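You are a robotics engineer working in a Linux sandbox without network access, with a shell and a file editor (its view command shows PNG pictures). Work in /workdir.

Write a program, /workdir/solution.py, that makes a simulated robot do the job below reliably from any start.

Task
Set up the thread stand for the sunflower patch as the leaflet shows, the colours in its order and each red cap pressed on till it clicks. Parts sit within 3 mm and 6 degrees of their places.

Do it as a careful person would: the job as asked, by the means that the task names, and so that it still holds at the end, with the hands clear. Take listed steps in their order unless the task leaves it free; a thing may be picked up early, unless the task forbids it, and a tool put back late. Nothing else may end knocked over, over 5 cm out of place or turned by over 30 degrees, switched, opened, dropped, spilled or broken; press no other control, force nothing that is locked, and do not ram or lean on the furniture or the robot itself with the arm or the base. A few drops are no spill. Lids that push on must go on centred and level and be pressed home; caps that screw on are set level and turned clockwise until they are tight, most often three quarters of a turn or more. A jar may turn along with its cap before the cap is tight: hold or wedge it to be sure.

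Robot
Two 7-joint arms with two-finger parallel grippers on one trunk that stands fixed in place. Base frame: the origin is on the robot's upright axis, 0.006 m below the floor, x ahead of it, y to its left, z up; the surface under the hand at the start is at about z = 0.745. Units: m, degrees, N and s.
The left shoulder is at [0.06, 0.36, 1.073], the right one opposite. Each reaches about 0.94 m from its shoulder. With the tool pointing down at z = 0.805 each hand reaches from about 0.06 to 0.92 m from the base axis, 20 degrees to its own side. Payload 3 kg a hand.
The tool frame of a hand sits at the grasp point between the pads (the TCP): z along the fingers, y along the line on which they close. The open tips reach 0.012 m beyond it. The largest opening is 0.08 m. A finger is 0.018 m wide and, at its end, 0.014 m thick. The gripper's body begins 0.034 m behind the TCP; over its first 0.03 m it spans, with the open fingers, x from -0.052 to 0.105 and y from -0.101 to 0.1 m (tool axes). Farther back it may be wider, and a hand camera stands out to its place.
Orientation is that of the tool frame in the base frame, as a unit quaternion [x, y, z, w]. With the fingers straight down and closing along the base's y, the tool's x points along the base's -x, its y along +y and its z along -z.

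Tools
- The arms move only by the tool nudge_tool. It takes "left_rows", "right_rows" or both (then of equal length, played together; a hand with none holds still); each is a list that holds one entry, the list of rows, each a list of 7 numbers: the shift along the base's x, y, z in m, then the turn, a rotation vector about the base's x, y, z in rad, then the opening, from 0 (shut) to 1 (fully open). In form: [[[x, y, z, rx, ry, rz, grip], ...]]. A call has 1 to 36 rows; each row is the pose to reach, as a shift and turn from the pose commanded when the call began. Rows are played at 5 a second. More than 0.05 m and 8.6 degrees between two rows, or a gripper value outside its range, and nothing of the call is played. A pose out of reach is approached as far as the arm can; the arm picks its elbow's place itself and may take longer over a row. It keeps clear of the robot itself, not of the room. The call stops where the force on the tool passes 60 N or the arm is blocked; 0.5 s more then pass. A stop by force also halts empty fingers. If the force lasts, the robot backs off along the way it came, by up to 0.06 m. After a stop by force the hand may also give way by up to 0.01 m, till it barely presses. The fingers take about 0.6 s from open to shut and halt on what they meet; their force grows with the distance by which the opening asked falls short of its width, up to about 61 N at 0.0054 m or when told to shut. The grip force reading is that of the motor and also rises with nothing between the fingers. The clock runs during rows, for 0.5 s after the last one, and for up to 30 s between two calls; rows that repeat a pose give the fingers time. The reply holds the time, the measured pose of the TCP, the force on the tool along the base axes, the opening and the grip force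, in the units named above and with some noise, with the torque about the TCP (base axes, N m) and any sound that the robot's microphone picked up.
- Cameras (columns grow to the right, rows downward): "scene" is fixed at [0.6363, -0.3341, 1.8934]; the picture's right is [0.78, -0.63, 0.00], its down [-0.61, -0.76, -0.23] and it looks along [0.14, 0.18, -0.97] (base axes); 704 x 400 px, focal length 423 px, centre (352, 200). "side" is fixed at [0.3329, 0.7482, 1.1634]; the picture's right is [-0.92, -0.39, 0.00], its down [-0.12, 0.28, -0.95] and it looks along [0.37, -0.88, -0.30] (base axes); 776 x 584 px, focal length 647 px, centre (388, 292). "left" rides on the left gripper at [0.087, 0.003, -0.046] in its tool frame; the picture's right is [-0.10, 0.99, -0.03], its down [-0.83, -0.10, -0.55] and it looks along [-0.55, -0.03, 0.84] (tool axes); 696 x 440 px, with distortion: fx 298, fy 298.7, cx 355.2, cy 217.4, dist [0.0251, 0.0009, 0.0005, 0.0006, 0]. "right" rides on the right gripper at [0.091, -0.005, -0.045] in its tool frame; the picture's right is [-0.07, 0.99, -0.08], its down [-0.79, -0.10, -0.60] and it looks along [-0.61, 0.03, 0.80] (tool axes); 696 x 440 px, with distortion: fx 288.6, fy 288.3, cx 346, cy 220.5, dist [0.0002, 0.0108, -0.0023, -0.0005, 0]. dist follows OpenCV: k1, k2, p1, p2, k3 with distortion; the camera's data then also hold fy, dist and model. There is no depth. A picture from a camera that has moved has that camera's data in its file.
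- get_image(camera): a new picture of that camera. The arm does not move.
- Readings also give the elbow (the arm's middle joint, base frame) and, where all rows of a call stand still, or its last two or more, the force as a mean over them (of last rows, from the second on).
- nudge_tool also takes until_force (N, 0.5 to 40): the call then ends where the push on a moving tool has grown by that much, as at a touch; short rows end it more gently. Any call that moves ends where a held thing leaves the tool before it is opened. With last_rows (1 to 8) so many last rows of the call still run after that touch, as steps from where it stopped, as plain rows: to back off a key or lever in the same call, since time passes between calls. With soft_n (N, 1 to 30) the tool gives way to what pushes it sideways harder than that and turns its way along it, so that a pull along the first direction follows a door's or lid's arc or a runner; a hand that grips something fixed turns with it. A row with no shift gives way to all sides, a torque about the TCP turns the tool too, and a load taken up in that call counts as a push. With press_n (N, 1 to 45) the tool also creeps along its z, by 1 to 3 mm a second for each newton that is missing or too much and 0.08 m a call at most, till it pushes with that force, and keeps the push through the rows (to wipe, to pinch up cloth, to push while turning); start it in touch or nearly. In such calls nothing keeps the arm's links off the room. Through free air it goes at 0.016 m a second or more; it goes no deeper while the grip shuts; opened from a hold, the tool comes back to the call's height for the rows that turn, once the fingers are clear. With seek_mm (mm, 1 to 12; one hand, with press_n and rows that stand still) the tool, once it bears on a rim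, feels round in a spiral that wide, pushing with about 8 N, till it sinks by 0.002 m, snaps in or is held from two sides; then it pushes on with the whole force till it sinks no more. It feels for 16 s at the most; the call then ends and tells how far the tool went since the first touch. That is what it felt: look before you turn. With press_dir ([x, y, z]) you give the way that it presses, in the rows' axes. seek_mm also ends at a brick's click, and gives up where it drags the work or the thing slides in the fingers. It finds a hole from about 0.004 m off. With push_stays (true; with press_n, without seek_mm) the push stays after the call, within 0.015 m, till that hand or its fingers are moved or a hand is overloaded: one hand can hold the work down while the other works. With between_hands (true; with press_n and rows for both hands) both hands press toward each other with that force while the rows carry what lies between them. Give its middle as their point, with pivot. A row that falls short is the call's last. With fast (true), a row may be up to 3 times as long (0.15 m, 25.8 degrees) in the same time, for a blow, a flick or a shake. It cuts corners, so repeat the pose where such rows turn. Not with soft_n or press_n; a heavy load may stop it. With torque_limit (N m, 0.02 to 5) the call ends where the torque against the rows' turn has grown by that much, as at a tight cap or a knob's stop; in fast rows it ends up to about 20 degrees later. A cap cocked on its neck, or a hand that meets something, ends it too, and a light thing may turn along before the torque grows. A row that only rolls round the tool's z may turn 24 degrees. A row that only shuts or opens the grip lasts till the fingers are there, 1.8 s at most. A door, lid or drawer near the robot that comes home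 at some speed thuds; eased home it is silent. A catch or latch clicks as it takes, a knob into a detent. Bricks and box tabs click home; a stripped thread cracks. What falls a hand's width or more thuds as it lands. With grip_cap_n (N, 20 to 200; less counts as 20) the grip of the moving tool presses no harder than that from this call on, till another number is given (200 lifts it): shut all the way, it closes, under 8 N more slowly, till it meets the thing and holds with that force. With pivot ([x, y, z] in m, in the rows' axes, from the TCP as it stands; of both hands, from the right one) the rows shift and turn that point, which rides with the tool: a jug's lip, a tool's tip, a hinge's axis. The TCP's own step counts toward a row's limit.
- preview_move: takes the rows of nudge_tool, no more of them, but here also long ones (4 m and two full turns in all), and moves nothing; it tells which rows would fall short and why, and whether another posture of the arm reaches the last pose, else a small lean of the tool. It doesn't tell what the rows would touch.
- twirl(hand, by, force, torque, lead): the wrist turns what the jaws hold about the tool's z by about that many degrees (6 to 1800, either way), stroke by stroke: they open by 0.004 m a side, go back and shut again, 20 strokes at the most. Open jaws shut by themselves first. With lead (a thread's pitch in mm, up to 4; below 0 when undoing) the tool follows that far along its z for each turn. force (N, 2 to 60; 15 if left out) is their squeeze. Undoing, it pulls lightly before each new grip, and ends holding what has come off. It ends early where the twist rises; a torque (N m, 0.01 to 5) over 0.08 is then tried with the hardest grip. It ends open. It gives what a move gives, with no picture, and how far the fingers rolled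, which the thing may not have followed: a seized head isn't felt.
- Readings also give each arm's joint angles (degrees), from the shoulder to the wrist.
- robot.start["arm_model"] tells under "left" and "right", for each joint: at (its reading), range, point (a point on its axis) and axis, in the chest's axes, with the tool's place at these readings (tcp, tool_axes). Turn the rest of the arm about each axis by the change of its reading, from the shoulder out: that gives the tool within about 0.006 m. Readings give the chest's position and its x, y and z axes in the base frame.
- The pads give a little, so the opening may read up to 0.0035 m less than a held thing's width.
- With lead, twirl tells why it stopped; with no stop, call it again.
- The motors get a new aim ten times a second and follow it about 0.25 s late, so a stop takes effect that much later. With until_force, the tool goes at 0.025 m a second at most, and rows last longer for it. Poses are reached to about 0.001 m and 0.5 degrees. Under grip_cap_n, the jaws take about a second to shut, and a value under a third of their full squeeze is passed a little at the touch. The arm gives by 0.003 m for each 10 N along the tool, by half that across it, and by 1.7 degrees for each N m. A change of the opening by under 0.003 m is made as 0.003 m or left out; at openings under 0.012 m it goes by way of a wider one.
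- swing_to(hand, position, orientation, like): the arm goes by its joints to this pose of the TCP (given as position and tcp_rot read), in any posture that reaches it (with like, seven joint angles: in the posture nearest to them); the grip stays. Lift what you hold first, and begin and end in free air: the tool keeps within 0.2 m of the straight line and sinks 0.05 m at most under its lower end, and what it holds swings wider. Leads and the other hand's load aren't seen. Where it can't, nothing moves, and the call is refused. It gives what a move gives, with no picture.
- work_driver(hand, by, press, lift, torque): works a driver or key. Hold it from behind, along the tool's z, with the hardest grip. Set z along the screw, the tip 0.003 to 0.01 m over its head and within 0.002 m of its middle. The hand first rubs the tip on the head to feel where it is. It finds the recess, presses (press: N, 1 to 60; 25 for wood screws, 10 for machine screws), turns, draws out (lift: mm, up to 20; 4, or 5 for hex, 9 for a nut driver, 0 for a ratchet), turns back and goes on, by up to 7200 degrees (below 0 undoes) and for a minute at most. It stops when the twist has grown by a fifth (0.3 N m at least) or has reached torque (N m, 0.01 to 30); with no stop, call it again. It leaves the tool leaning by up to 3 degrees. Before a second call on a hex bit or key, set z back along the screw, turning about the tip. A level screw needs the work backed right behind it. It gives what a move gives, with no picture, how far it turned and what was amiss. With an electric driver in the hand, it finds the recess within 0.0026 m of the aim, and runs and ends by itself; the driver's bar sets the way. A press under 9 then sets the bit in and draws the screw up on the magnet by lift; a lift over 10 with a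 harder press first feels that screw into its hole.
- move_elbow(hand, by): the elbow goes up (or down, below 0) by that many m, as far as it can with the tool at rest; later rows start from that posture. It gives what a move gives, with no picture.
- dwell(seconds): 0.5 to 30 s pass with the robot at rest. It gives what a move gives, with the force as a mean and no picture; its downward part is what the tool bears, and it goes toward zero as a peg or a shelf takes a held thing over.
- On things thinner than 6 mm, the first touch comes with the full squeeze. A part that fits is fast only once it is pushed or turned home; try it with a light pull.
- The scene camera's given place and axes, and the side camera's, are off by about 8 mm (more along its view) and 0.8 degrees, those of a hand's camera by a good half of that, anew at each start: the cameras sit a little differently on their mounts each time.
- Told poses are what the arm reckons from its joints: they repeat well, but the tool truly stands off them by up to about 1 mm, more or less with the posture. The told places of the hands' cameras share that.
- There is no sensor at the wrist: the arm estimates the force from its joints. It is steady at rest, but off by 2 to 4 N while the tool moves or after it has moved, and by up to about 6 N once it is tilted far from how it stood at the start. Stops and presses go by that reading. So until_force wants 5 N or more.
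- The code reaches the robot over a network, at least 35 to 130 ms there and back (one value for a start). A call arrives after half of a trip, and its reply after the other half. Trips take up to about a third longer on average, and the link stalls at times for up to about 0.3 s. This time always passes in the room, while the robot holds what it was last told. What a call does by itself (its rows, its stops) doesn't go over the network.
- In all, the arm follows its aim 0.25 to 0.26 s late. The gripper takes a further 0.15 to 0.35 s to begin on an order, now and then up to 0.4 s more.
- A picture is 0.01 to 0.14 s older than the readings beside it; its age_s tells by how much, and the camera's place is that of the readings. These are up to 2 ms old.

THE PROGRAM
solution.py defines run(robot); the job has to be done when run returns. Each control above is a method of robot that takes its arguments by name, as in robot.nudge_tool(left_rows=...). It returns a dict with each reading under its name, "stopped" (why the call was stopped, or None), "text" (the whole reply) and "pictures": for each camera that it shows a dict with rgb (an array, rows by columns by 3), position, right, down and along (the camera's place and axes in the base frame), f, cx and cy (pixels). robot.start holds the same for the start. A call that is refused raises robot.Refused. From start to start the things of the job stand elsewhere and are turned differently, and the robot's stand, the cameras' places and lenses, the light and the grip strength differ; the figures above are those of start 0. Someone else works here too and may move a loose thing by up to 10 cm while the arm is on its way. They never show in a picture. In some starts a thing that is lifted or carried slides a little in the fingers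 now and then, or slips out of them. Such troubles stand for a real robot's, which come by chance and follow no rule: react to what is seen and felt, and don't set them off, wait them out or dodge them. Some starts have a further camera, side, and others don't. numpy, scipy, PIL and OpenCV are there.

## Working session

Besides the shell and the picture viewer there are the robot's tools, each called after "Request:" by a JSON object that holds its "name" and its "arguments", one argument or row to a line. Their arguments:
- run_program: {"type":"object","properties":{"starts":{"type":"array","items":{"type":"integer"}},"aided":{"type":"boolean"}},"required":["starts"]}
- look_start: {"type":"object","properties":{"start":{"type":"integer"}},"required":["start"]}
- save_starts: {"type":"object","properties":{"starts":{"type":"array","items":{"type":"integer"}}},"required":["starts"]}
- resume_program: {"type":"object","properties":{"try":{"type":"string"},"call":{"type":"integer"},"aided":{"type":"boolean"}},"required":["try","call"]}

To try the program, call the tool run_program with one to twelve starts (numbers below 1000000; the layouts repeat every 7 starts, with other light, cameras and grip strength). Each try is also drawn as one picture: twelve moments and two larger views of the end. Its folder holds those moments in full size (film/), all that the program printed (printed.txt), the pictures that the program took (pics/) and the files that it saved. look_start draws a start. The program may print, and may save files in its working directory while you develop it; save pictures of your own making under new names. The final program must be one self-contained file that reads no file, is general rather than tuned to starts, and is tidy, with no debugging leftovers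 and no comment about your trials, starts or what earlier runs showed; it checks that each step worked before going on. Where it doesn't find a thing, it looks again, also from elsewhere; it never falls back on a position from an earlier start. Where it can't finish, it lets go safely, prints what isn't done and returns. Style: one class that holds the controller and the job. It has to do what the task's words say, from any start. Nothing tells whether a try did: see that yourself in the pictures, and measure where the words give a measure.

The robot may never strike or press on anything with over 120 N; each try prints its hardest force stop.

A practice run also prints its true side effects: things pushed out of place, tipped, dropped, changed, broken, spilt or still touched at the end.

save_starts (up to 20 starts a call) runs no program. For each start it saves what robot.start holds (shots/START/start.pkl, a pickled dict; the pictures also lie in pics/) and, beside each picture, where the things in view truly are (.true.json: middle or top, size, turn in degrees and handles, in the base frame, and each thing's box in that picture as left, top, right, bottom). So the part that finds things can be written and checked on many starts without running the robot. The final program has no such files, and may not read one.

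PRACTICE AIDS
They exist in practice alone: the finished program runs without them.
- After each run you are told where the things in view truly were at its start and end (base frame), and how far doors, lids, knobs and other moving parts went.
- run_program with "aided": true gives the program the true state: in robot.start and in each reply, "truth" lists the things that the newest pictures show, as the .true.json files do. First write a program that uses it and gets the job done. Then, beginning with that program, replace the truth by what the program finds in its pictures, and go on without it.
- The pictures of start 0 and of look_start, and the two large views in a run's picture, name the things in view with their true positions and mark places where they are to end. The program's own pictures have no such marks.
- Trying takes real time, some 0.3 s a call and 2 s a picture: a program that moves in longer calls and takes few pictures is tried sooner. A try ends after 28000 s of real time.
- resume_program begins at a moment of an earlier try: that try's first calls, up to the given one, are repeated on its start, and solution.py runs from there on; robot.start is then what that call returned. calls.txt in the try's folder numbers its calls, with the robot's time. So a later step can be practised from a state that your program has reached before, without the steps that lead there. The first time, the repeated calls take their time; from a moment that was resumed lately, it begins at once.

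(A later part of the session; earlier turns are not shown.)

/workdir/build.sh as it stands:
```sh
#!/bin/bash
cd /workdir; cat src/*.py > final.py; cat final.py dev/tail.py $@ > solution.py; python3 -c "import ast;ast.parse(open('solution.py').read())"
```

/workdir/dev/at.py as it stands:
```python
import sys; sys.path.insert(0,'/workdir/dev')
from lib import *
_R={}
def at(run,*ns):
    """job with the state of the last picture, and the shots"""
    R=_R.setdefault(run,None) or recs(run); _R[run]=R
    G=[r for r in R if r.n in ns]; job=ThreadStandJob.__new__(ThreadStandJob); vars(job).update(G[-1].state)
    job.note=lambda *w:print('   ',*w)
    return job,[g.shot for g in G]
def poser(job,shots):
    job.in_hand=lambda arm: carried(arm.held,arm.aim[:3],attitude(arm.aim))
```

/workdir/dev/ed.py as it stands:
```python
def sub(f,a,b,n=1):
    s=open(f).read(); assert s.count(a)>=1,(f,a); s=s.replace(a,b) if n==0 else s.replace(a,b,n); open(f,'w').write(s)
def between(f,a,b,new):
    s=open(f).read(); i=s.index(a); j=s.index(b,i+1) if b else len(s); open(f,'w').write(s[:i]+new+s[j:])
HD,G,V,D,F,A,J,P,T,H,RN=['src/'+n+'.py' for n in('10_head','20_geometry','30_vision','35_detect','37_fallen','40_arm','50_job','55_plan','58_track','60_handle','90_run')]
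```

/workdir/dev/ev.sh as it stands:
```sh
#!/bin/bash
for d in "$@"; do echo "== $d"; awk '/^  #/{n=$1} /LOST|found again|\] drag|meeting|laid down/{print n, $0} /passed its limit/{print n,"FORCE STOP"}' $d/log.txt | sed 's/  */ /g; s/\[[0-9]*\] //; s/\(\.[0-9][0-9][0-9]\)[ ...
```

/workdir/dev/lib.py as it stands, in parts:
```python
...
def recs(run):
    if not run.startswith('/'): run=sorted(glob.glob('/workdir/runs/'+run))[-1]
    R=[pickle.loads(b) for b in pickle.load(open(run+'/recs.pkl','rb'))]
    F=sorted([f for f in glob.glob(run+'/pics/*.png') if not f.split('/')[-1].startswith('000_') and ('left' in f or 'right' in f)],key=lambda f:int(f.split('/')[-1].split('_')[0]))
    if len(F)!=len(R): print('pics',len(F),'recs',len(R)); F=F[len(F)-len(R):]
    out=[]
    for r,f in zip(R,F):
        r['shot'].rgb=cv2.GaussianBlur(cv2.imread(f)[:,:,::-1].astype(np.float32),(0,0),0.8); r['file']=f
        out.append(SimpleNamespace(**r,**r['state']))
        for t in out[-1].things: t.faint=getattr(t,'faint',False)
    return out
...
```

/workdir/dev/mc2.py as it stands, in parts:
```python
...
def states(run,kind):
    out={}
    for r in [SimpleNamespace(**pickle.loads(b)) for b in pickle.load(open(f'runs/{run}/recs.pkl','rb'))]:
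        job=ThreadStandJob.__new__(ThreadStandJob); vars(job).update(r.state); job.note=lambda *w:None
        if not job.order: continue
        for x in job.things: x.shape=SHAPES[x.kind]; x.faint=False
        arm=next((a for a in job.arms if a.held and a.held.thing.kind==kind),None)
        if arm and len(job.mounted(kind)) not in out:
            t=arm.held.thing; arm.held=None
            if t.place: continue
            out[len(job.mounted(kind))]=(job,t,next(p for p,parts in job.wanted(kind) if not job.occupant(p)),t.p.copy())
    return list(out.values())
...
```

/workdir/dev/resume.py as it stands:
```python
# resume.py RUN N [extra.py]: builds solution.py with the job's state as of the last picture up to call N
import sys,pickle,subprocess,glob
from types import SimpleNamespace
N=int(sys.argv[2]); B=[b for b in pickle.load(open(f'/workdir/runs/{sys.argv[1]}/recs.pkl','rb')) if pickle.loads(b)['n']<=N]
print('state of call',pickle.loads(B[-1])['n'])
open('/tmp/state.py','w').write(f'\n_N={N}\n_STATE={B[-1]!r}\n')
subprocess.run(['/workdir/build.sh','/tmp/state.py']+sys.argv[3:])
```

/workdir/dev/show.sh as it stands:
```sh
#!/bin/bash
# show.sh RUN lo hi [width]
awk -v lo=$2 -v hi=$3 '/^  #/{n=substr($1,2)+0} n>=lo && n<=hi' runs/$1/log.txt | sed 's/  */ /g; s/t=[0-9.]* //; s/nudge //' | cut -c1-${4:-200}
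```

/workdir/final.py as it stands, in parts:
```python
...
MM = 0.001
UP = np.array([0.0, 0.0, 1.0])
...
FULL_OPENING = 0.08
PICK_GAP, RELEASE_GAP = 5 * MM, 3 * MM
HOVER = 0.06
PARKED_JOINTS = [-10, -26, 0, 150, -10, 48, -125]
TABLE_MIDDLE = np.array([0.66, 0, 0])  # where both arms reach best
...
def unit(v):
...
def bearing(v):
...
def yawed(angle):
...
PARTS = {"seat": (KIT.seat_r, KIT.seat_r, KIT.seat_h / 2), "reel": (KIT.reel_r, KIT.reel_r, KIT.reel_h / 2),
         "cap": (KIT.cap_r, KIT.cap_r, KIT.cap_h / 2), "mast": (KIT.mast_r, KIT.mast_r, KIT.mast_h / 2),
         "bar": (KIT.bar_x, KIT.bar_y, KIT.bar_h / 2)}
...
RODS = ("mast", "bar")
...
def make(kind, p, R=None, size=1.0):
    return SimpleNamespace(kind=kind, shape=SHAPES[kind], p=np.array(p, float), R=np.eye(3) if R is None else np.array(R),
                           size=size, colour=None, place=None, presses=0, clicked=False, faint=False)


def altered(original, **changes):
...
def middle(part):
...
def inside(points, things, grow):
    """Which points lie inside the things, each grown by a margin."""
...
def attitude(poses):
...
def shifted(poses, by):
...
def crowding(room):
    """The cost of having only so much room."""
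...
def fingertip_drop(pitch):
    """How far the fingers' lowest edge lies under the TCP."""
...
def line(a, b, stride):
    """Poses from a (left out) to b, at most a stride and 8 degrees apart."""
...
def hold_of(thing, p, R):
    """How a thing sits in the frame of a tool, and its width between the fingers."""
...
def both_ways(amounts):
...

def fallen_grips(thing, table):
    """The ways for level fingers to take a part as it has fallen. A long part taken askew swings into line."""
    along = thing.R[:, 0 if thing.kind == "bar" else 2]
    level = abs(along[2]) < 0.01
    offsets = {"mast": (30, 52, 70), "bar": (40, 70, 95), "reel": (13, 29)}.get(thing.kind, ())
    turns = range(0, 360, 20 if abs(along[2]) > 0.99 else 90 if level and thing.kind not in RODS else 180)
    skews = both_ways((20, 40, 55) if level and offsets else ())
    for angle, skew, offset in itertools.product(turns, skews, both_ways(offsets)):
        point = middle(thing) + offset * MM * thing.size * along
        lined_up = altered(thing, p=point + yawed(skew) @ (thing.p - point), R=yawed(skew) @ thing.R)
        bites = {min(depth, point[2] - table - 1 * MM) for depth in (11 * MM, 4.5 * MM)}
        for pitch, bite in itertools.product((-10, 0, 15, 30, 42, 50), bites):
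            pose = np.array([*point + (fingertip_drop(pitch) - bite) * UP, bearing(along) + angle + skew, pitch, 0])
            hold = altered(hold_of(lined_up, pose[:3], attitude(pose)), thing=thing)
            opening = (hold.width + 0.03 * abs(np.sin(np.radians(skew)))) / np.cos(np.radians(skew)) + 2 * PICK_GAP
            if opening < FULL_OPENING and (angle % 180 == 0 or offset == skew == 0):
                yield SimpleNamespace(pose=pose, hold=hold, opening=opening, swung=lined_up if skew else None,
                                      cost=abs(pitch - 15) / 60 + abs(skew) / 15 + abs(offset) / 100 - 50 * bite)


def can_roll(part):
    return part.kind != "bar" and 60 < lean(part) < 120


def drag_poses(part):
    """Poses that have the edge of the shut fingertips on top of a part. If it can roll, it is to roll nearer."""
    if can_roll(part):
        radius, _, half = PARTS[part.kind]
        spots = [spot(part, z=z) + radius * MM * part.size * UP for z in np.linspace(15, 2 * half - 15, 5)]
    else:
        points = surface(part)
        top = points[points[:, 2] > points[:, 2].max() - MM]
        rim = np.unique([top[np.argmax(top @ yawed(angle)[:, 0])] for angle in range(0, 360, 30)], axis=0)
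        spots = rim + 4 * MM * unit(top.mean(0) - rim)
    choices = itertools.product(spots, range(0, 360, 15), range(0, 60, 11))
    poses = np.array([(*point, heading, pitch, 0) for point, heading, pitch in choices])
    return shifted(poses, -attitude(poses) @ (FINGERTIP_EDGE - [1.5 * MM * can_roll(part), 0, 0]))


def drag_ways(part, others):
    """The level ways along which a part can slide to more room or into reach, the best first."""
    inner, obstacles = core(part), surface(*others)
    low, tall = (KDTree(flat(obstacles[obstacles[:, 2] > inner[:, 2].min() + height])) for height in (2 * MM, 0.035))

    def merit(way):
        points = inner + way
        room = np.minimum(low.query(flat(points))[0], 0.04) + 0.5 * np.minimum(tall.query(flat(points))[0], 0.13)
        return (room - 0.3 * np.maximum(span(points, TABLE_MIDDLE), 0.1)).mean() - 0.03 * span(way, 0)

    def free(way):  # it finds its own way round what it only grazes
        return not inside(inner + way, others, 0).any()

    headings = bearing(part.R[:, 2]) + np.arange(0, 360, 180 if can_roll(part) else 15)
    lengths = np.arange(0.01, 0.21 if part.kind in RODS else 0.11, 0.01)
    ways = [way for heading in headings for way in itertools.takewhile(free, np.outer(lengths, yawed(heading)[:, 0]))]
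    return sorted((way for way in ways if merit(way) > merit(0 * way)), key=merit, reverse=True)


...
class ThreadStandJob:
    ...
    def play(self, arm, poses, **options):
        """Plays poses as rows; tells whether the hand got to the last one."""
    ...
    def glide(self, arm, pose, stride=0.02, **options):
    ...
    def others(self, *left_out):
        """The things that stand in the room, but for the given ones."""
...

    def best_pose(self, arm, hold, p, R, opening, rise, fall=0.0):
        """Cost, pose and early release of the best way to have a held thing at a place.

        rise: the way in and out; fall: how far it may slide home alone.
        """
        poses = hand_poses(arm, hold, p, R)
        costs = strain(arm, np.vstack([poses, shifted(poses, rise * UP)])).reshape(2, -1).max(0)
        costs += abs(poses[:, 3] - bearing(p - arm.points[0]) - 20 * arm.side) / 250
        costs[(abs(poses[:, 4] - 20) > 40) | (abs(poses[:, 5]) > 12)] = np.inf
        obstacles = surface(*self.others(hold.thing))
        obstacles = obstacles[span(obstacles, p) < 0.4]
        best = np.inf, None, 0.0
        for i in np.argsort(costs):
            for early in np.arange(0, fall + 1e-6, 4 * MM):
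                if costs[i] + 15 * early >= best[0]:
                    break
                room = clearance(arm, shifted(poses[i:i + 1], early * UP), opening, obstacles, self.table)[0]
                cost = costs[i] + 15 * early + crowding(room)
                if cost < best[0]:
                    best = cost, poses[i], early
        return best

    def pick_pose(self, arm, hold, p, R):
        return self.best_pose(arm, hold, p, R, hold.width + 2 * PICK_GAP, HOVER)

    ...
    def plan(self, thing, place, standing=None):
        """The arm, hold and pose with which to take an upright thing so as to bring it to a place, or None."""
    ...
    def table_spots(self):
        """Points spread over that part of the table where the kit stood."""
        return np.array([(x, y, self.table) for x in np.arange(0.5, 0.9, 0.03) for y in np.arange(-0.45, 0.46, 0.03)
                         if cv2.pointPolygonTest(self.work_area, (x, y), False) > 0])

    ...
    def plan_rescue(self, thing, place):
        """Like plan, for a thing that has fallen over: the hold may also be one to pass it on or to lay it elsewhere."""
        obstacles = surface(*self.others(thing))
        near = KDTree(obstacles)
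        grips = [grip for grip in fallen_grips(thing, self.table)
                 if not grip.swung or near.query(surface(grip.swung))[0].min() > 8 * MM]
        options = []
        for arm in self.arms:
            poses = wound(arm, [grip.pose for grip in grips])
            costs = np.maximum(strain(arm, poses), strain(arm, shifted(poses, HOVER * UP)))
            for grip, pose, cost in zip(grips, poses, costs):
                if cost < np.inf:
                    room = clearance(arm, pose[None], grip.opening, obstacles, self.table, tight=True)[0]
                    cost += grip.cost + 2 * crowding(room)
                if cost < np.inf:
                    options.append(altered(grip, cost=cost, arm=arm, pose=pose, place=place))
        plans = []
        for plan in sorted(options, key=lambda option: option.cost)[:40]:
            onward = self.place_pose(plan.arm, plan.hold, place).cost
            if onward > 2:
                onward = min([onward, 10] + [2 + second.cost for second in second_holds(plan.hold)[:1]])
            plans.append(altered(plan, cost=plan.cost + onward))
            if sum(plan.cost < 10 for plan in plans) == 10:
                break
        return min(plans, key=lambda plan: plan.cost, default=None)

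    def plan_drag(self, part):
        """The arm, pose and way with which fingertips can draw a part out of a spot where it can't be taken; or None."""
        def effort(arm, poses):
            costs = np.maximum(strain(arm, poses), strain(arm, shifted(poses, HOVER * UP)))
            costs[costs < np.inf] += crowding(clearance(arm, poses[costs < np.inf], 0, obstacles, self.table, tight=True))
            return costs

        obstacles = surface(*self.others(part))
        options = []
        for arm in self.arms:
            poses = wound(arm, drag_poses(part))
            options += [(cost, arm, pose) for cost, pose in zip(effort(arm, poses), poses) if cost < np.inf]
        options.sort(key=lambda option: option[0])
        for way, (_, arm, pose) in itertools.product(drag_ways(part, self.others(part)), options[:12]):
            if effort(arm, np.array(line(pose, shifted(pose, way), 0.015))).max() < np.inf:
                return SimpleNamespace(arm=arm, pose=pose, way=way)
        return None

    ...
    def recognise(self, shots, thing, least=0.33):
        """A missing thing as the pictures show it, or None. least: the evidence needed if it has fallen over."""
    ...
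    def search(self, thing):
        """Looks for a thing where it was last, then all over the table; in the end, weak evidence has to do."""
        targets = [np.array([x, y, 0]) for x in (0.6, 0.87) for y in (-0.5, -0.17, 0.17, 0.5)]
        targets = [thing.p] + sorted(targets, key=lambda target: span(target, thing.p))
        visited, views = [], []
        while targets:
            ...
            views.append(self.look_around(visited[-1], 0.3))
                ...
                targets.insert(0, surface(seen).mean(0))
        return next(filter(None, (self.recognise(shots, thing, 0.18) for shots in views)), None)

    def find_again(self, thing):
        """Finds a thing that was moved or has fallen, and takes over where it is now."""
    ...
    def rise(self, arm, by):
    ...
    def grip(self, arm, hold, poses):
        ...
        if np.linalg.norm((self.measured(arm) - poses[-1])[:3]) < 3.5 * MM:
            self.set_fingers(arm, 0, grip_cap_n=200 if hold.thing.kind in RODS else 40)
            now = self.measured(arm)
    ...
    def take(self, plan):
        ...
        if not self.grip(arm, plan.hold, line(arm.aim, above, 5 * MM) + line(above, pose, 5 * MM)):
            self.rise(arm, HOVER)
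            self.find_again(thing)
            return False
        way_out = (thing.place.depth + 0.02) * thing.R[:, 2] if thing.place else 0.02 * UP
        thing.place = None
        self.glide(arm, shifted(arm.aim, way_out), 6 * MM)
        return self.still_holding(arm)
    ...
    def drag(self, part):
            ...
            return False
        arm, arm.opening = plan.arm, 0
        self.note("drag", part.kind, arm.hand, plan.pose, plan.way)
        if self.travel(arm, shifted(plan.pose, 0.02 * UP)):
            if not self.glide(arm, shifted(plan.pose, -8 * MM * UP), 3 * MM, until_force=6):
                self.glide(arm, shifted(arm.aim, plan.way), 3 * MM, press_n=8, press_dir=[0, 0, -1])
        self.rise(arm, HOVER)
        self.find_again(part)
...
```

```bash
cd /workdir && cat > /tmp/p.py <<'EOF'
import sys; sys.path.insert(0,'dev')
from ed import *
between(A,'def fallen_grips(','def can_roll','''def fallen_grips(thing, table):
    """The ways for level fingers to take a part as it has fallen.

    A long part may be taken askew, if it reaches well past both fingers: it then swings into line.
    """
    axis = 0 if thing.kind == "bar" else 2
    along, half_length = thing.R[:, axis], PARTS[thing.kind][axis]
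    level = abs(along[2]) < 0.01
    offsets = {"mast": (30, 52, 68), "bar": (40, 70, 95), "reel": (13, 29)}.get(thing.kind, ())
    turns = range(0, 360, 20 if abs(along[2]) > 0.99 else 90 if level and thing.kind not in RODS else 180)
    for angle, skew, offset in itertools.product(turns, both_ways((20, 40, 55)), both_ways(offsets)):
        may_swing = level and abs(offset) + 12 + abs(skew) / 2 < half_length
        if angle % 180 and (offset or skew) or skew and not may_swing:
            continue
        point = middle(thing) + offset * MM * thing.size * along
        lined_up = altered(thing, p=point + yawed(skew) @ (thing.p - point), R=yawed(skew) @ thing.R)
        bites = {min(depth, point[2] - table - 1 * MM) for depth in (11 * MM, 4.5 * MM)}
        for pitch, bite in itertools.product((-10, 0, 15, 30, 42, 50), bites):
            pose = np.array([*point + (fingertip_drop(pitch) - bite) * UP, bearing(along) + angle + skew, pitch, 0])
            hold = altered(hold_of(lined_up, pose[:3], attitude(pose)), thing=thing)
            swath = (hold.width + 0.03 * abs(np.sin(np.radians(skew)))) / np.cos(np.radians(skew))
            if swath + 2 * PICK_GAP < FULL_OPENING:
                yield SimpleNamespace(
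                    pose=pose, hold=hold, opening=swath + 2 * PICK_GAP, swung=lined_up if skew else None,
                    cost=abs(pitch - 15) / 60 + abs(skew) / 15 + abs(offset) / 100 - 50 * bite)


''')
sub(G,"clicked=False, faint=False)","clicked=False, faint=False, snags=0)")
sub(H,"grip_cap_n=200 if","grip_cap_n=60 if")
sub(H,'''            self.rise(arm, HOVER)
            self.find_again(thing)
            return False
        way_out''','''            thing.snags += 1
            self.rise(arm, HOVER)
            self.find_again(thing)
            return False
        way_out''')
sub(H,'''        thing.place = None
        self.glide(arm, shifted(arm.aim, way_out)''','''        thing.place, thing.snags = None, 0
        self.glide(arm, shifted(arm.aim, way_out)''')
sub(H,'''        arm, arm.opening = plan.arm, 0
''','''        arm = plan.arm
        arm.opening, part.snags = 0, 0
''')
sub(H,'''                self.glide(arm, shifted(arm.aim, plan.way), 3 * MM, press_n=8, press_dir=[0, 0, -1])
''','''                stroke = list(np.linspace(arm.aim, shifted(arm.aim, plan.way), 30))
                self.play(arm, [arm.aim] * 6 + stroke, press_n=8, press_dir=[0, 0, -1])
''')
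sub(P,'''    def best_pose(self, arm, hold, p, R, opening, rise, fall=0.0):''','''    def best_pose(self, arm, hold, p, R, opening, rise, fall=0.0, margin=0.0):''')
sub(P,"fall: how far it may slide home alone.","fall: how far it may slide home alone; margin: more room to keep.")
sub(P,"15 * early + crowding(room)","15 * early + crowding(room - margin)")
sub(P,"hold.width + 2 * PICK_GAP, HOVER)","hold.width + 2 * PICK_GAP, HOVER, margin=hold.thing.snags * SNAG_MARGIN)")
sub(P,"grip.cost + 2 * crowding(room)","grip.cost + 2 * crowding(room - thing.snags * SNAG_MARGIN)")
sub(HD,"HOVER = 0.06\n","SNAG_MARGIN = 1.5 * MM  # more room for the hand after each grip that failed\nHOVER = 0.06\n")
sub(P,"drag_ways(part, self.others(part))","drag_ways(part, self.others(part), self.work_area)")
sub(A,'''def drag_ways(part, others):
    """The level ways along which a part can slide to more room or into reach, the best first."""
''','''def depth_in(area, point):
    """How far a point lies inside a polygon on the ground plan; below 0 if outside."""
    return cv2.pointPolygonTest(area, (float(point[0]), float(point[1])), True)


def drag_ways(part, others, area):
    """The ways along which a part can slide to more room or into reach, but not out of an area; the best first."""
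''')
sub(A,'''        return not inside(inner + way, others, 0).any()
''','''        stays = depth_in(area, middle(part) + way) > min(depth_in(area, middle(part)), 0) - 0.02
        return stays and not inside(inner + way, others, 0).any()
''')
sub(P,"if cv2.pointPolygonTest(self.work_area, (x, y), False) > 0","if depth_in(self.work_area, (x, y)) > 0")
sub(T,'''in the end, weak evidence has to do."""''','''weak evidence is worth one try."""''')
sub(T,"(self.recognise(shots, thing, 0.18) for shots in views)","(self.recognise(shots, thing, 0.18) for shots in views if not thing.snags)")
sub('dev/tail.py',"t.faint=getattr(t,'faint',False)","t.faint=getattr(t,'faint',False); t.snags=getattr(t,'snags',0)")
sub('dev/lib.py',"t.faint=getattr(t,'faint',False)","t.faint=getattr(t,'faint',False); t.snags=getattr(t,'snags',0)")
sub('dev/mc2.py',"x.faint=False","x.faint=False; x.snags=0")
EOF
python3 /tmp/p.py; grep "candidate" runs/026_start47/log.txt | awk '{print $NF}' | tr '\n' ' '; python3 dev/resume.py 026_start47 300
```

```text
0.5250 0.5683 0.6560 0.2122 0.2816 0.2393 0.2610 0.3079 0.2054 0.2256 0.1813 0.2654 0.2160 0.2689 0.2203 state of call 300
```

Request:
{"name": "resume_program", "arguments": {
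  "try": "026_start47",
  "call": 300
}}

```text
start 47: the program ran to its end; ended at 909 s after 51 calls; force stops 1, the hardest at 60 N; side effects: stand seat was dropped, not set down; picture: runs/027_start47/film.png
truly, at the start (base frame, m): thread stand base middle [0.775, -0.109, 0.779], turned -103.0 degrees; reel seat middle [0.559, -0.302, 0.737], turned -107.0 degrees; brown embroidery reel middle [0.7, 0.214, 0.761], turned -75.0 degrees; reel seat middle [0.551, -0.415, 0.737], turned -101.0 degrees; yellow embroidery reel middle [0.826, 0.227, 0.761], turned -105.0 degrees; reel seat middle [0.633, -0.295, 0.737], turned -86.0 degrees; green embroidery reel middle [0.608, 0.067, 0.761], turned -75.0 degrees; reel seat middle [0.651, -0.402, 0.737], turned -109.0 degrees; blue embroidery reel middle [0.771, 0.077, 0.761], turned -74.0 degrees; guide mast middle [0.835, -0.383, 0.812], turned -90.0 degrees; guide mast middle [0.815, -0.436, 0.812], turned 15.0 degrees; thread guide bar middle [0.591, -0.126, 0.738], turned -101.0 degrees; reel cap middle [0.718, -0.282, 0.738], turned -73.0 degrees; reel cap middle [0.717, -0.338, 0.738], turned -77.0 degrees; reel cap middle [0.725, -0.41, 0.738], turned -127.0 degrees; reel cap middle [0.725, -0.502, 0.738], turned -122.0 degrees
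truly, at the end (base frame, m): thread stand base middle [0.777, -0.107, 0.779], turned -104.0 degrees; reel seat middle [0.763, -0.075, 0.754], turned -73.0 degrees; brown embroidery reel middle [0.777, -0.02, 0.788], turned -108.0 degrees; reel seat middle [0.737, -0.185, 0.754], turned -37.0 degrees; yellow embroidery reel middle [0.763, -0.075, 0.788], turned -138.0 degrees; reel seat middle [0.776, -0.02, 0.754], turned -79.0 degrees; green embroidery reel middle [0.75, -0.129, 0.788], turned -167.0 degrees; reel seat middle [0.75, -0.13, 0.754], turned -94.0 degrees; blue embroidery reel middle [0.737, -0.185, 0.788], turned -32.0 degrees; guide mast middle [0.83, -0.031, 0.822], turned -33.0 degrees; guide mast middle [0.789, -0.199, 0.822], turned 41.0 degrees; thread guide bar middle [0.81, -0.115, 0.886], turned -103.0 degrees; reel cap middle [0.776, -0.02, 0.824], turned -101.0 degrees; reel cap middle [0.763, -0.075, 0.824], turned 1.0 degrees; reel cap middle [0.75, -0.13, 0.824], turned -89.0 degrees; reel cap middle [0.737, -0.185, 0.824], turned -102.0 degrees
```

```bash
cd /workdir && dev/ev.sh runs/015_start{27,30,34,35} runs/021_start47 runs/027_start47 | grep -v "^$"; cat runs/027_start47/printed.txt | head -5; grep -h "\] down" runs/021_*/log.txt | awk '{printf "%d:%d\n", $5, $7}' | awk -F: '{k=($1>70?"seat":($1>60?"reel":"other")); print k, $2}' | sort | uniq -c; dev/show.sh 026_start47 44 50 170
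```

```text
== runs/015_start27
#172 LOST cap|#179 found cap [ 0.745 -0.180 0.748 ] 0.000|
== runs/015_start30
#30 LOST seat|#39 found seat [ 0.815 -0.057 0.755] 0.000|#121 found seat [ 0.786 -0.055 0.765] 0.000|
== runs/015_start34
#68 LOST seat|#75 found seat [ 0.635 -0.401 0.749] 0.000|#82 LOST seat|#89 found seat [ 0.738 -0.324 0.749] 0.000|#142 LOST reel|#202 found reel [0.836 0.319 0.749] 0.000|#226 found reel [0.836 0.319 0.749] 0.000|#286 found reel [0.836 0.319 0.749] 0.000|#296 found reel [0.759 0.215 0.749] 0.000|#334 found reel [0.835 0.319 0.749] 0.000|#343 found reel [0.759 0.215 0.749] 0.000|#384 found reel [0.835 0.319 0.749] 0.000|
== runs/015_start35
#31 LOST seat|#38 found seat [ 0.662 -0.297 0.747] 0.000|
== runs/021_start47
#37 found stand [ 0.720 -0.093 0.731] 0.000|#193 LOST cap|#200 found cap [ 0.722 -0.405 0.731] 0.000|#290 LOST bar|#298 found bar [ 0.627 -0.144 0.731] 0.000|
== runs/027_start47
 drag bar left [ 0.647 -0.03 0.754 165. 0. 0. ] [-0.062 0.102 0. ]|#314 found bar [ 0.669 -0.127 0.730] 0.000|#314 drag bar left [ 0.647 -0.024 0.754 150. 0. 0. ] [-0.063 0.113 0. ]|#332 found bar [ 0.607 -0.013 0.730] 0.000|
     77 other 0
      5 reel 0
     25 reel 12
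      6 reel 4
      8 reel 8
      1 seat 36
     12 seat 40
     11 seat 44
      9 seat 48
      9 seat 56
      2 seat 60
 #44 r n=2 d=[0. 0. 0.] {'grip_cap_n': 40} -> [0.5584, -0.3007, 0.7475] F[-2.5, 0.4, 0.2] w0.0406/23.9 q[-15, 33, 21, 130, -93, 32, -41] 
[20] gripped seat 40.6000 41.2672 [-0.1572 0.1705 0.3195]
 #45 r n=4 d=[ 0. 0. 20.] -> [0.5583, -0.3007, 0.7675] F[-3.6, 1.1, -2.4] w0.0406/24.0 q[-15, 30, 22, 132, -90, 32, -44] 
 #46 r n=19 d=[202.8 225.8 120. ] -> [0.7611, -0.0745, 0.8875] F[-2.6, 0.2, 0.6] w0.0406/24.0 q[-3, 47, 34, 89, -66, 41, -101] 
FORCED DROP [ 0.7612 -0.0749 0.8873 -12.9736 27.9573 -0.049 ]
 #47 r n=7 d=[ 0. -0.1 -20.7] -> [0.7616, -0.0755, 0.8664] F[-2.5, 1.4, -0.8] w0.0445/0.1 q[-2, 49, 33, 88, -67, 40, -100] ['heard: thud']
 #48 r n=2 d=[0. 0. 0.] -> [0.7616, -0.0755, 0.8664] F[-2.5, 1.4, -0.9] w0.0/18.8 q[-2, 49, 33, 88, -67, 40, -100] 
 #49 dwell r n=1 d=[0 0 0] {'seconds': 2} -> [0.7616, -0.0755, 0.8664] F[-2.5, 1.5, -0.9] w0.0/17.5 q[-2, 49, 33, 88, -67, 40, -100] 
[21] LOST seat [ 0.7616 -0.0755 0.8664 -13.0943 27.8832 -0.3016]
 #50 r n=5 d=[ 0. 0. 50.] -> [0.7611, -0.0757, 0.9159] F[-2.4, 0.5, -0.1] w0.0801/0.1 q[-5, 45, 37, 89, -64, 44, -103] 
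```

```bash
cd /workdir && cat > /tmp/p.py <<'EOF'
import sys; sys.path.insert(0,'dev')
from ed import *
sub(A,"spots = rim + 4 * MM * unit(top.mean(0) - rim)","spots = rim + np.clip((top.mean(0) - rim) @ part.R, -5 * MM, 5 * MM) @ part.R.T")
EOF
python3 /tmp/p.py; grep -h "grip_cap_n': 60" -B1 runs/027_start47/log.txt | cut -c1-170; dev/show.sh 026_start50 45 60 150 | grep -v "look\|^ #[0-9]* [lr] "; dev/show.sh 026_start50 192 194 150;  dev/show.sh 026_start50 215 216 150; dev/show.sh 026_start47 238 239 150; dev/show.sh 026_start48 323 345 150 | grep -v "look\|^ #[0-9]* [lr] "
```

```text
  #336 nudge r t=876.3 n=14 d=[ -0.4   0.6 -60. ] {'until_force': 9} -> [0.6066, -0.0124, 0.745] F[-0.8, 1.6, 0.0] w0.0277/0.1 q[23, 46, 9, 101, -13, 33, -52]  
  #337 nudge r t=877.6 n=2 d=[0. 0. 0.] {'grip_cap_n': 60} -> [0.6065, -0.0127, 0.7442] F[-0.5, 1.7, 0.6] w0.0162/24.1 q[23, 46, 9, 101, -13, 33, -52]  
[28] candidate [0.7282 0.2449 0.7468] 0.0000 0.6568
[28] found again seat [0.7464 0.2717 0.7287] [0.7282 0.2449 0.7468] 0.0000
[29] plan seat -90.0000 left 2.8291 [ 0.7282 0.2449 0.7636 -0.7383 28. -0. ] 
[29] measure reel [0.774 2.3209 0.0975] 0.5897 0.2647
[29] measure reel [-0.0468 -1.4083 0.4876] 0.6226 0.8750
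[29] measure reel [0. 0. 0.] 0.0000 0.0000
[29] measure seat [-0.0206 -0.8418 -0.0136] 0.8468 1.0000
[29] measure bar [0. 0. 0.] 0.0000 0.0000
[37] candidate [0.7285 0.245 0.7472] 0.0000 0.6645
[37] found again seat [0.7282 0.2441 0.7468] [0.7285 0.245 0.7472] 0.0000
[64] plan seat -90.0000 left 3.4171 [ 0.7285 0.245 0.7629 0. 30. 0. ] 
[65] measure reel [1.142 2.5771 0.0427] 0.4494 0.3059
[65] measure reel [0.2336 0.2457 0.4174] 0.6036 0.8690
[65] measure reel [0. 0. 0.] 0.0000 0.0000
[65] measure seat [ 0.9411 -0.6861 -0.1266] 0.8194 1.0000
[65] measure bar [0. 0. 0.] 0.0000 0.0000
[65] gripped seat 41.0000 42.6472 [-0.1156 0.0698 -0.1221]
 #192 l n=6 d=[0. 0. 0.] {'press_n': 26, 'press_dir': [0, 0, -1]} -> [0.7503, 0.2705, 0.847] F[-5.4, 3.5, 25.6] w0.0/22.5 q[-20, 41, 27, 105, -72, 21,
 #193 l n=6 d=[0. 0. 0.] {'press_n': 32, 'press_dir': [0, 0, -1]} -> [0.7503, 0.2705, 0.8469] F[-6.8, 4.4, 31.1] w0.0/21.6 q[-20, 41, 27, 105, -72, 21
 #194 l n=6 d=[0. 0. 0.] {'press_n': 38, 'press_dir': [0, 0, -1]} -> [0.7519, 0.2708, 0.8461] F[-8.2, 4.8, 10.7] w0.0/0.0 q[-20, 41, 27, 104, -72, 21,
 #215 l n=6 d=[0. 0. 0.] {'press_n': 32, 'press_dir': [0, 0, -1]} -> [0.7508, 0.2129, 0.8467] F[-4.3, 8.1, 31.5] w0.0/22.8 q[-13, 42, 26, 102, -72, 24
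 #216 l n=6 d=[0. 0. 0.] {'press_n': 38, 'press_dir': [0, 0, -1]} -> [0.7521, 0.2124, 0.8463] F[1.0, 1.9, 4.6] w0.0096/0.0 q[-13, 42, 26, 102, -72, 24
 #238 r n=6 d=[0. 0. 0.] {'press_n': 26, 'press_dir': [0, 0, -1]} -> [0.7397, -0.1837, 0.8446] F[-9.6, -2.9, 26.1] w0.0/19.0 q[11, 38, 0, 106, -45, 10
 #239 r n=6 d=[0. 0. 0.] {'press_n': 32, 'press_dir': [0, 0, -1]} -> [0.7408, -0.1832, 0.8446] F[-1.2, 1.7, 1.5] w0.0006/0.9 q[11, 38, 0, 106, -45, 10
[131] candidate [ 0.8633 -0.1322 0.7539] 90.0000 0.4993
[131] found again mast [ 0.8702 -0.1238 0.7587] [ 0.8633 -0.1322 0.7539] 90.0000
[132] plan mast -92.0000 right 5.0055 [ 0.8674 -0.1258 0.7636 37.5509 15. 0. ] 
[132] measure mast [2.2448 1.212 0.1081] 0.7368 0.7708
[132] gripped mast 10.1000 11.0146 [-1.2195 -1.392 0.3766]
[133] meeting 0.8466 [ 0.62 0. 0.9487 -270. 60. 30. ] [ 0.6576 0.089 1.0132 26.3626 -11.262 -37.9121]
[134] hold mast [-1.3699 1.2709 -1.6726] [ 0.0094 -3.3598 0.0432] 0.3028 0.3677 0.8248
[135] meeting 0.8713 [ 0.62 0. 0.9487 -270. 60. 30. ] [ 0.6553 0.092 1.01 29.0629 -12.9419 -40.322 ]
[135] hold mast [-0.066 -0.2567 0.2271] [-0.0067 -0.5785 0.0601] 0.3959 0.3959 0.8224
[135] gripped mast 11.2000 11.0146 [ 0.2376 0.2217 -0.203 ]
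```

```bash
cd /workdir && grep -h "pressed" runs/0*/log.txt | awk '{print $3}' | sort | uniq -c; grep -h "passed its limit" runs/0*/log.txt | sed 's/.*passed its limit/limit/' | cut -c1-200 | sort | uniq -c; for d in runs/02[156]*; do awk '/press_n/ && !/seek/ && !/.press_n.: [58],/{match($0,/press_n.: [0-9]+/); f=substr($0,RSTART+10,RLENGTH-10)} /d=\[ *-?0\. +-?0\. +-1\.5\]/{f=f"+"} /pressed/{printf "%s ", f}' $d/log.txt; echo -n "| "; done
```

```text
    132 True
      8 limit at 60 N (the readings are from after the stop); the commanded pose is now the measured one']
20 20 20 20 | 20 20 13 20 | 38 32 26 38 | 26 38 32 38 | 13 13 20 13 | 26 20 20 26 | | 20 20 26 26 | 26 38 26 32 | 32 38 26 26 | 32 38 38 26 | 38 38 38 38 | 20 20 20 20 | 20 20 13 13 | | 26 38 26 38 |   20 13 | 26 20 20 26 | | 20 20 13 20 | 13 20 20 13 | 26 20 26 26 | 26 38 26 32 | 26 38 26 26 | 32 38 38 26 | 38 38 32 38 | 
```

```bash
cd /workdir && cat > /tmp/drop.py <<'EOF'

import random as _rd
_DROP={'mast':[None]*_rd.randrange(2)+[_rd.uniform(0.1,0.99)],'reel':[None]*_rd.randrange(4)+[_rd.uniform(0.1,0.99)]}
EOF
./build.sh /tmp/drop.py
```

```text
(no output)
```

Request:
{"name": "run_program", "arguments": {
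  "starts": [32,33,35,36,37,38,27]
}}

```text
start 32: the program ran to its end; ended at 972 s after 355 calls; force stops 0; side effects: none; picture: runs/028_start32/film.png
truly, at the start (base frame, m): thread stand base middle [0.77, -0.036, 0.797], turned -87.0 degrees; reel seat middle [0.686, -0.215, 0.754], turned -117.0 degrees; yellow embroidery reel middle [0.867, 0.213, 0.778], turned -89.0 degrees; reel seat middle [0.579, -0.349, 0.754], turned -86.0 degrees; blue embroidery reel middle [0.677, 0.099, 0.778], turned -111.0 degrees; reel seat middle [0.614, -0.284, 0.754], turned -82.0 degrees; brown embroidery reel middle [0.787, 0.227, 0.778], turned -147.0 degrees; reel seat middle [0.643, -0.431, 0.754], turned -117.0 degrees; green embroidery reel middle [0.676, 0.202, 0.778], turned -115.0 degrees; guide mast middle [0.925, -0.332, 0.832], turned -145.0 degrees; guide mast middle [0.897, -0.383, 0.832], turned 105.0 degrees; thread guide bar middle [0.62, -0.091, 0.754], turned -79.0 degrees; reel cap middle [0.812, -0.262, 0.754], turned -136.0 degrees; reel cap middle [0.74, -0.256, 0.754], turned -67.0 degrees; reel cap middle [0.802, -0.407, 0.754], turned -120.0 degrees; reel cap middle [0.801, -0.469, 0.754], turned -90.0 degrees
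truly, at the end (base frame, m): thread stand base middle [0.77, -0.036, 0.797], turned -87.0 degrees; reel seat middle [0.744, 0.05, 0.771], turned -111.0 degrees; yellow embroidery reel middle [0.745, 0.05, 0.806], turned -143.0 degrees; reel seat middle [0.75, -0.066, 0.771], turned -31.0 degrees; blue embroidery reel middle [0.747, -0.008, 0.806], turned -67.0 degrees; reel seat middle [0.747, -0.008, 0.771], turned -47.0 degrees; brown embroidery reel middle [0.749, -0.066, 0.806], turned -136.0 degrees; reel seat middle [0.753, -0.124, 0.771], turned -64.0 degrees; green embroidery reel middle [0.752, -0.124, 0.806], turned 166.0 degrees; guide mast middle [0.801, 0.055, 0.841], turned -104.0 degrees; guide mast middle [0.809, -0.123, 0.841], turned -123.0 degrees; thread guide bar middle [0.805, -0.034, 0.908], turned 93.0 degrees; reel cap middle [0.747, -0.008, 0.843], turned -141.0 degrees; reel cap middle [0.744, 0.05, 0.843], turned -71.0 degrees; reel cap middle [0.75, -0.066, 0.843], turned -94.0 degrees; reel cap middle [0.752, -0.124, 0.843], turned -57.0 degrees
The thread stand is set up: yellow, blue, brown, green

start 33: the program ran to its end; ended at 1785 s after 569 calls; force stops 0; side effects: none; picture: runs/028_start33/film.png
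truly, at the start (base frame, m): thread stand base middle [0.775, -0.109, 0.779], turned -103.0 degrees; reel seat middle [0.559, -0.302, 0.737], turned -107.0 degrees; brown embroidery reel middle [0.7, 0.214, 0.761], turned -75.0 degrees; reel seat middle [0.551, -0.415, 0.737], turned -101.0 degrees; yellow embroidery reel middle [0.826, 0.227, 0.761], turned -105.0 degrees; reel seat middle [0.633, -0.295, 0.737], turned -86.0 degrees; green embroidery reel middle [0.608, 0.067, 0.761], turned -75.0 degrees; reel seat middle [0.651, -0.402, 0.737], turned -109.0 degrees; blue embroidery reel middle [0.771, 0.077, 0.761], turned -74.0 degrees; guide mast middle [0.835, -0.383, 0.812], turned -90.0 degrees; guide mast middle [0.815, -0.436, 0.812], turned 15.0 degrees; thread guide bar middle [0.591, -0.126, 0.738], turned -101.0 degrees; reel cap middle [0.718, -0.282, 0.738], turned -73.0 degrees; reel cap middle [0.717, -0.338, 0.738], turned -77.0 degrees; reel cap middle [0.725, -0.41, 0.738], turned -127.0 degrees; reel cap middle [0.725, -0.502, 0.738], turned -122.0 degrees
truly, at the end (base frame, m): thread stand base middle [0.853, -0.159, 0.779], turned -106.0 degrees; reel seat middle [0.84, -0.127, 0.754], turned -81.0 degrees; brown embroidery reel middle [0.857, -0.072, 0.788], turned -130.0 degrees; reel seat middle [0.809, -0.235, 0.754], turned -37.0 degrees; yellow embroidery reel middle [0.841, -0.126, 0.788], turned -153.0 degrees; reel seat middle [0.857, -0.072, 0.754], turned -33.0 degrees; green embroidery reel middle [0.826, -0.181, 0.788], turned -131.0 degrees; reel seat middle [0.825, -0.181, 0.754], turned -82.0 degrees; blue embroidery reel middle [0.809, -0.235, 0.788], turned -65.0 degrees; guide mast middle [0.91, -0.086, 0.822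], turned -48.0 degrees; guide mast middle [0.861, -0.252, 0.822], turned 108.0 degrees; thread guide bar middle [0.885, -0.169, 0.886], turned 73.0 degrees; reel cap middle [0.857, -0.072, 0.824], turned -80.0 degrees; reel cap middle [0.841, -0.127, 0.824], turned -69.0 degrees; reel cap middle [0.825, -0.181, 0.824], turned -90.0 degrees; reel cap middle [0.809, -0.235, 0.824], turned -111.0 degrees
The thread stand is set up: brown, yellow, green, blue

start 35: the program ran to its end; ended at 1011 s after 374 calls; force stops 0; side effects: none; picture: runs/028_start35/film.png
truly, at the start (base frame, m): thread stand base middle [0.8, -0.06, 0.794], turned -123.0 degrees; reel seat middle [0.691, -0.264, 0.751], turned -146.0 degrees; brown embroidery reel middle [0.704, 0.26, 0.775], turned -133.0 degrees; reel seat middle [0.525, -0.393, 0.751], turned -112.0 degrees; yellow embroidery reel middle [0.897, 0.197, 0.775], turned -112.0 degrees; reel seat middle [0.585, -0.316, 0.751], turned -66.0 degrees; green embroidery reel middle [0.627, 0.025, 0.775], turned -105.0 degrees; reel seat middle [0.647, -0.369, 0.751], turned -87.0 degrees; blue embroidery reel middle [0.828, 0.132, 0.775], turned -98.0 degrees; guide mast middle [0.897, -0.375, 0.828], turned 45.0 degrees; guide mast middle [0.849, -0.408, 0.828], turned -57.0 degrees; thread guide bar middle [0.606, -0.115, 0.752], turned -126.0 degrees; reel cap middle [0.797, -0.26, 0.752], turned -107.0 degrees; reel cap middle [0.773, -0.302, 0.752], turned -133.0 degrees; reel cap middle [0.733, -0.396, 0.752], turned -105.0 degrees; reel cap middle [0.729, -0.488, 0.752], turned -87.0 degrees
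truly, at the end (base frame, m): thread stand base middle [0.8, -0.06, 0.794], turned -123.0 degrees; reel seat middle [0.829, 0.024, 0.768], turned -118.0 degrees; brown embroidery reel middle [0.829, 0.023, 0.803], turned -171.0 degrees; reel seat middle [0.736, -0.121, 0.768], turned -46.0 degrees; yellow embroidery reel middle [0.798, -0.024, 0.803], turned -116.0 degrees; reel seat middle [0.798, -0.024, 0.768], turned -28.0 degrees; green embroidery reel middle [0.768, -0.073, 0.803], turned 71.0 degrees; reel seat middle [0.768, -0.073, 0.768], turned -47.0 degrees; blue embroidery reel middle [0.737, -0.121, 0.803], turned -59.0 degrees; guide mast middle [1.037, -0.093, 0.751], turned 146.0 degrees; guide mast middle [0.877, -0.005, 0.837], turned -18.0 degrees; thread guide bar middle [0.604, -0.116, 0.752], turned -125.0 degrees; reel cap middle [0.829, 0.024, 0.839], turned -24.0 degrees; reel cap middle [0.798, -0.024, 0.839], turned -152.0 degrees; reel cap middle [0.767, -0.073, 0.839], turned -112.0 degrees; reel cap middle [0.736, -0.121, 0.839], turned -84.0 degrees
Stopped: a mast could not be brought into its place
Not done: the steps for mast, bar

start 36: the program ran to its end; ended at 861 s after 363 calls; force stops 0; side effects: none; picture: runs/028_start36/film.png
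truly, at the start (base frame, m): thread stand base middle [0.768, 0.183, 0.78], turned -90.0 degrees; reel seat middle [0.584, 0.03, 0.736], turned -120.0 degrees; brown embroidery reel middle [0.716, 0.482, 0.761], turned -110.0 degrees; reel seat middle [0.626, -0.179, 0.736], turned -88.0 degrees; yellow embroidery reel middle [0.829, 0.418, 0.761], turned -65.0 degrees; reel seat middle [0.625, -0.058, 0.736], turned -65.0 degrees; green embroidery reel middle [0.594, 0.378, 0.761], turned -111.0 degrees; reel seat middle [0.72, -0.228, 0.736], turned -108.0 degrees; blue embroidery reel middle [0.717, 0.367, 0.761], turned -78.0 degrees; guide mast middle [0.856, -0.101, 0.814], turned 22.0 degrees; guide mast middle [0.876, -0.156, 0.814], turned 102.0 degrees; thread guide bar middle [0.59, 0.205, 0.737], turned -85.0 degrees; reel cap middle [0.737, -0.048, 0.737], turned -125.0 degrees; reel cap middle [0.742, 0.005, 0.737], turned -75.0 degrees; reel cap middle [0.796, -0.058, 0.737], turned -36.0 degrees; reel cap middle [0.785, -0.192, 0.737], turned -71.0 degrees
truly, at the end (base frame, m): thread stand base middle [0.768, 0.183, 0.78], turned -90.0 degrees; reel seat middle [0.747, 0.27, 0.754], turned -131.0 degrees; brown embroidery reel middle [0.747, 0.27, 0.789], turned -154.0 degrees; reel seat middle [0.747, 0.154, 0.754], turned -61.0 degrees; yellow embroidery reel middle [0.747, 0.212, 0.789], turned -37.0 degrees; reel seat middle [0.747, 0.212, 0.754], turned -53.0 degrees; green embroidery reel middle [0.747, 0.154, 0.789], turned -87.0 degrees; reel seat middle [0.747, 0.095, 0.754], turned -90.0 degrees; blue embroidery reel middle [0.747, 0.096, 0.789], turned -22.0 degrees; guide mast middle [0.803, 0.272, 0.824], turned 134.0 degrees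; guide mast middle [0.803, 0.093, 0.824], turned 124.0 degrees; thread guide bar middle [0.803, 0.183, 0.89], turned -90.0 degrees; reel cap middle [0.747, 0.212, 0.826], turned -129.0 degrees; reel cap middle [0.747, 0.27, 0.826], turned -114.0 degrees; reel cap middle [0.747, 0.154, 0.826], turned -36.0 degrees; reel cap middle [0.747, 0.095, 0.826], turned -59.0 degrees
The thread stand is set up: brown, yellow, green, blue

start 37: the program ran to its end; ended at 1676 s after 543 calls; force stops 0; side effects: none; picture: runs/028_start37/film.png
truly, at the start (base frame, m): thread stand base middle [0.782, -0.091, 0.787], turned -131.0 degrees; reel seat middle [0.56, -0.301, 0.743], turned -121.0 degrees; green embroidery reel middle [0.735, 0.117, 0.768], turned -63.0 degrees; reel seat middle [0.585, -0.384, 0.743], turned -112.0 degrees; brown embroidery reel middle [0.784, 0.249, 0.768], turned -90.0 degrees; reel seat middle [0.687, -0.334, 0.743], turned -87.0 degrees; blue embroidery reel middle [0.878, 0.091, 0.768], turned -92.0 degrees; reel seat middle [0.651, -0.442, 0.743], turned -101.0 degrees; yellow embroidery reel middle [0.924, 0.198, 0.768], turned -88.0 degrees; guide mast middle [0.848, -0.41, 0.822], turned 52.0 degrees; guide mast middle [0.848, -0.469, 0.822], turned 9.0 degrees; thread guide bar middle [0.624, -0.133, 0.744], turned -122.0 degrees; reel cap middle [0.839, -0.294, 0.744], turned -53.0 degrees; reel cap middle [0.76, -0.267, 0.744], turned -75.0 degrees; reel cap middle [0.634, -0.307, 0.744], turned -99.0 degrees; reel cap middle [0.715, -0.491, 0.744], turned -54.0 degrees
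truly, at the end (base frame, m): thread stand base middle [0.779, -0.084, 0.787], turned -127.0 degrees; reel seat middle [0.814, 0.0, 0.761], turned -63.0 degrees; green embroidery reel middle [0.814, 0.0, 0.797], turned 123.0 degrees; reel seat middle [0.744, -0.095, 0.761], turned -54.0 degrees; brown embroidery reel middle [0.78, -0.047, 0.797], turned -112.0 degrees; reel seat middle [0.779, -0.047, 0.761], turned -55.0 degrees; blue embroidery reel middle [0.744, -0.095, 0.797], turned -96.0 degrees; reel seat middle [0.709, -0.142, 0.761], turned -54.0 degrees; yellow embroidery reel middle [0.709, -0.142, 0.797], turned -102.0 degrees; guide mast middle [0.861, -0.032, 0.832], turned 83.0 degrees; guide mast middle [0.599, -0.384, 0.743], turned -131.0 degrees; thread guide bar middle [0.624, -0.133, 0.744], turned -122.0 degrees; reel cap middle [0.779, -0.047, 0.834], turned -30.0 degrees; reel cap middle [0.815, 0.0, 0.834], turned -89.0 degrees; reel cap middle [0.744, -0.094, 0.834], turned -100.0 degrees; reel cap middle [0.708, -0.142, 0.834], turned -52.0 degrees
Stopped: a mast could not be brought into its place
Not done: the steps for mast, bar

start 38: the program ran to its end; ended at 463 s after 157 calls; force stops 0; side effects: none; picture: runs/028_start38/film.png
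truly, at the start (base frame, m): thread stand base middle [0.808, -0.103, 0.786], turned -73.0 degrees; reel seat middle [0.538, -0.237, 0.741], turned -120.0 degrees; brown embroidery reel middle [0.646, 0.162, 0.767], turned -115.0 degrees; reel seat middle [0.538, -0.352, 0.741], turned -104.0 degrees; yellow embroidery reel middle [0.785, 0.186, 0.767], turned -57.0 degrees; reel seat middle [0.621, -0.356, 0.741], turned -90.0 degrees; blue embroidery reel middle [0.702, 0.121, 0.767], turned -134.0 degrees; reel seat middle [0.583, -0.428, 0.741], turned -93.0 degrees; green embroidery reel middle [0.615, 0.069, 0.767], turned -86.0 degrees; guide mast middle [0.866, -0.358, 0.822], turned -177.0 degrees; guide mast middle [0.883, -0.415, 0.822], turned 35.0 degrees; thread guide bar middle [0.652, -0.134, 0.742], turned -104.0 degrees; reel cap middle [0.741, -0.315, 0.742], turned -135.0 degrees; reel cap middle [0.687, -0.371, 0.742], turned -91.0 degrees; reel cap middle [0.695, -0.43, 0.742], turned -115.0 degrees; reel cap middle [0.724, -0.524, 0.742], turned -51.0 degrees
truly, at the end (base frame, m): thread stand base middle [0.807, -0.103, 0.786], turned -73.0 degrees; reel seat middle [0.76, -0.023, 0.759], turned -75.0 degrees; brown embroidery reel middle [0.76, -0.023, 0.796], turned -70.0 degrees; reel seat middle [0.777, -0.081, 0.759], turned -28.0 degrees; yellow embroidery reel middle [0.778, -0.081, 0.796], turned -114.0 degrees; reel seat middle [0.795, -0.138, 0.759], turned -29.0 degrees; blue embroidery reel middle [0.975, -0.064, 0.755], turned -31.0 degrees; reel seat middle [0.813, -0.196, 0.759], turned -51.0 degrees; green embroidery reel middle [0.812, -0.196, 0.796], turned -94.0 degrees; guide mast middle [0.866, -0.358, 0.822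], turned -177.0 degrees; guide mast middle [0.883, -0.415, 0.822], turned 35.0 degrees; thread guide bar middle [0.652, -0.134, 0.742], turned -104.0 degrees; reel cap middle [0.741, -0.315, 0.742], turned -135.0 degrees; reel cap middle [0.687, -0.371, 0.742], turned -91.0 degrees; reel cap middle [0.695, -0.43, 0.742], turned -115.0 degrees; reel cap middle [0.724, -0.524, 0.742], turned -51.0 degrees
Stopped: a reel could not be brought into its place
Not done: the steps for reel, cap, mast, bar

start 27: the program ran to its end; ended at 841 s after 318 calls; force stops 0; side effects: none; picture: runs/028_start27/film.png
truly, at the start (base frame, m): thread stand base middle [0.757, -0.036, 0.797], turned -105.0 degrees; reel seat middle [0.578, -0.272, 0.754], turned -94.0 degrees; yellow embroidery reel middle [0.937, 0.215, 0.778], turned -133.0 degrees; reel seat middle [0.569, -0.397, 0.754], turned -87.0 degrees; blue embroidery reel middle [0.849, 0.136, 0.778], turned -90.0 degrees; reel seat middle [0.688, -0.28, 0.754], turned -98.0 degrees; brown embroidery reel middle [0.617, 0.24, 0.778], turned -93.0 degrees; reel seat middle [0.636, -0.403, 0.754], turned -86.0 degrees; green embroidery reel middle [0.76, 0.216, 0.778], turned -117.0 degrees; guide mast middle [0.857, -0.256, 0.831], turned -146.0 degrees; guide mast middle [0.862, -0.313, 0.831], turned -177.0 degrees; thread guide bar middle [0.588, -0.081, 0.755], turned -99.0 degrees; reel cap middle [0.682, -0.21, 0.755], turned -121.0 degrees; reel cap middle [0.736, -0.215, 0.755], turned -143.0 degrees; reel cap middle [0.751, -0.36, 0.755], turned -130.0 degrees; reel cap middle [0.861, -0.38, 0.755], turned -93.0 degrees
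truly, at the end (base frame, m): thread stand base middle [0.757, -0.036, 0.797], turned -105.0 degrees; reel seat middle [0.759, 0.053, 0.771], turned -83.0 degrees; yellow embroidery reel middle [0.759, 0.053, 0.806], turned -160.0 degrees; reel seat middle [0.729, -0.057, 0.771], turned -56.0 degrees; blue embroidery reel middle [0.744, -0.002, 0.806], turned -63.0 degrees; reel seat middle [0.744, -0.003, 0.771], turned -68.0 degrees; brown embroidery reel middle [0.729, -0.058, 0.806], turned 135.0 degrees; reel seat middle [0.714, -0.113, 0.771], turned -34.0 degrees; green embroidery reel middle [0.713, -0.112, 0.806], turned -107.0 degrees; guide mast middle [0.873, -0.064, 0.754], turned -2.0 degrees; guide mast middle [0.813, 0.04, 0.84], turned -151.0 degrees; thread guide bar middle [0.588, -0.081, 0.755], turned -99.0 degrees; reel cap middle [0.759, 0.053, 0.842], turned -119.0 degrees; reel cap middle [0.744, -0.003, 0.842], turned -71.0 degrees; reel cap middle [0.729, -0.058, 0.842], turned -129.0 degrees; reel cap middle [0.714, -0.113, 0.842], turned -141.0 degrees
Stopped: a mast could not be brought into its place
Not done: the steps for mast, bar
```

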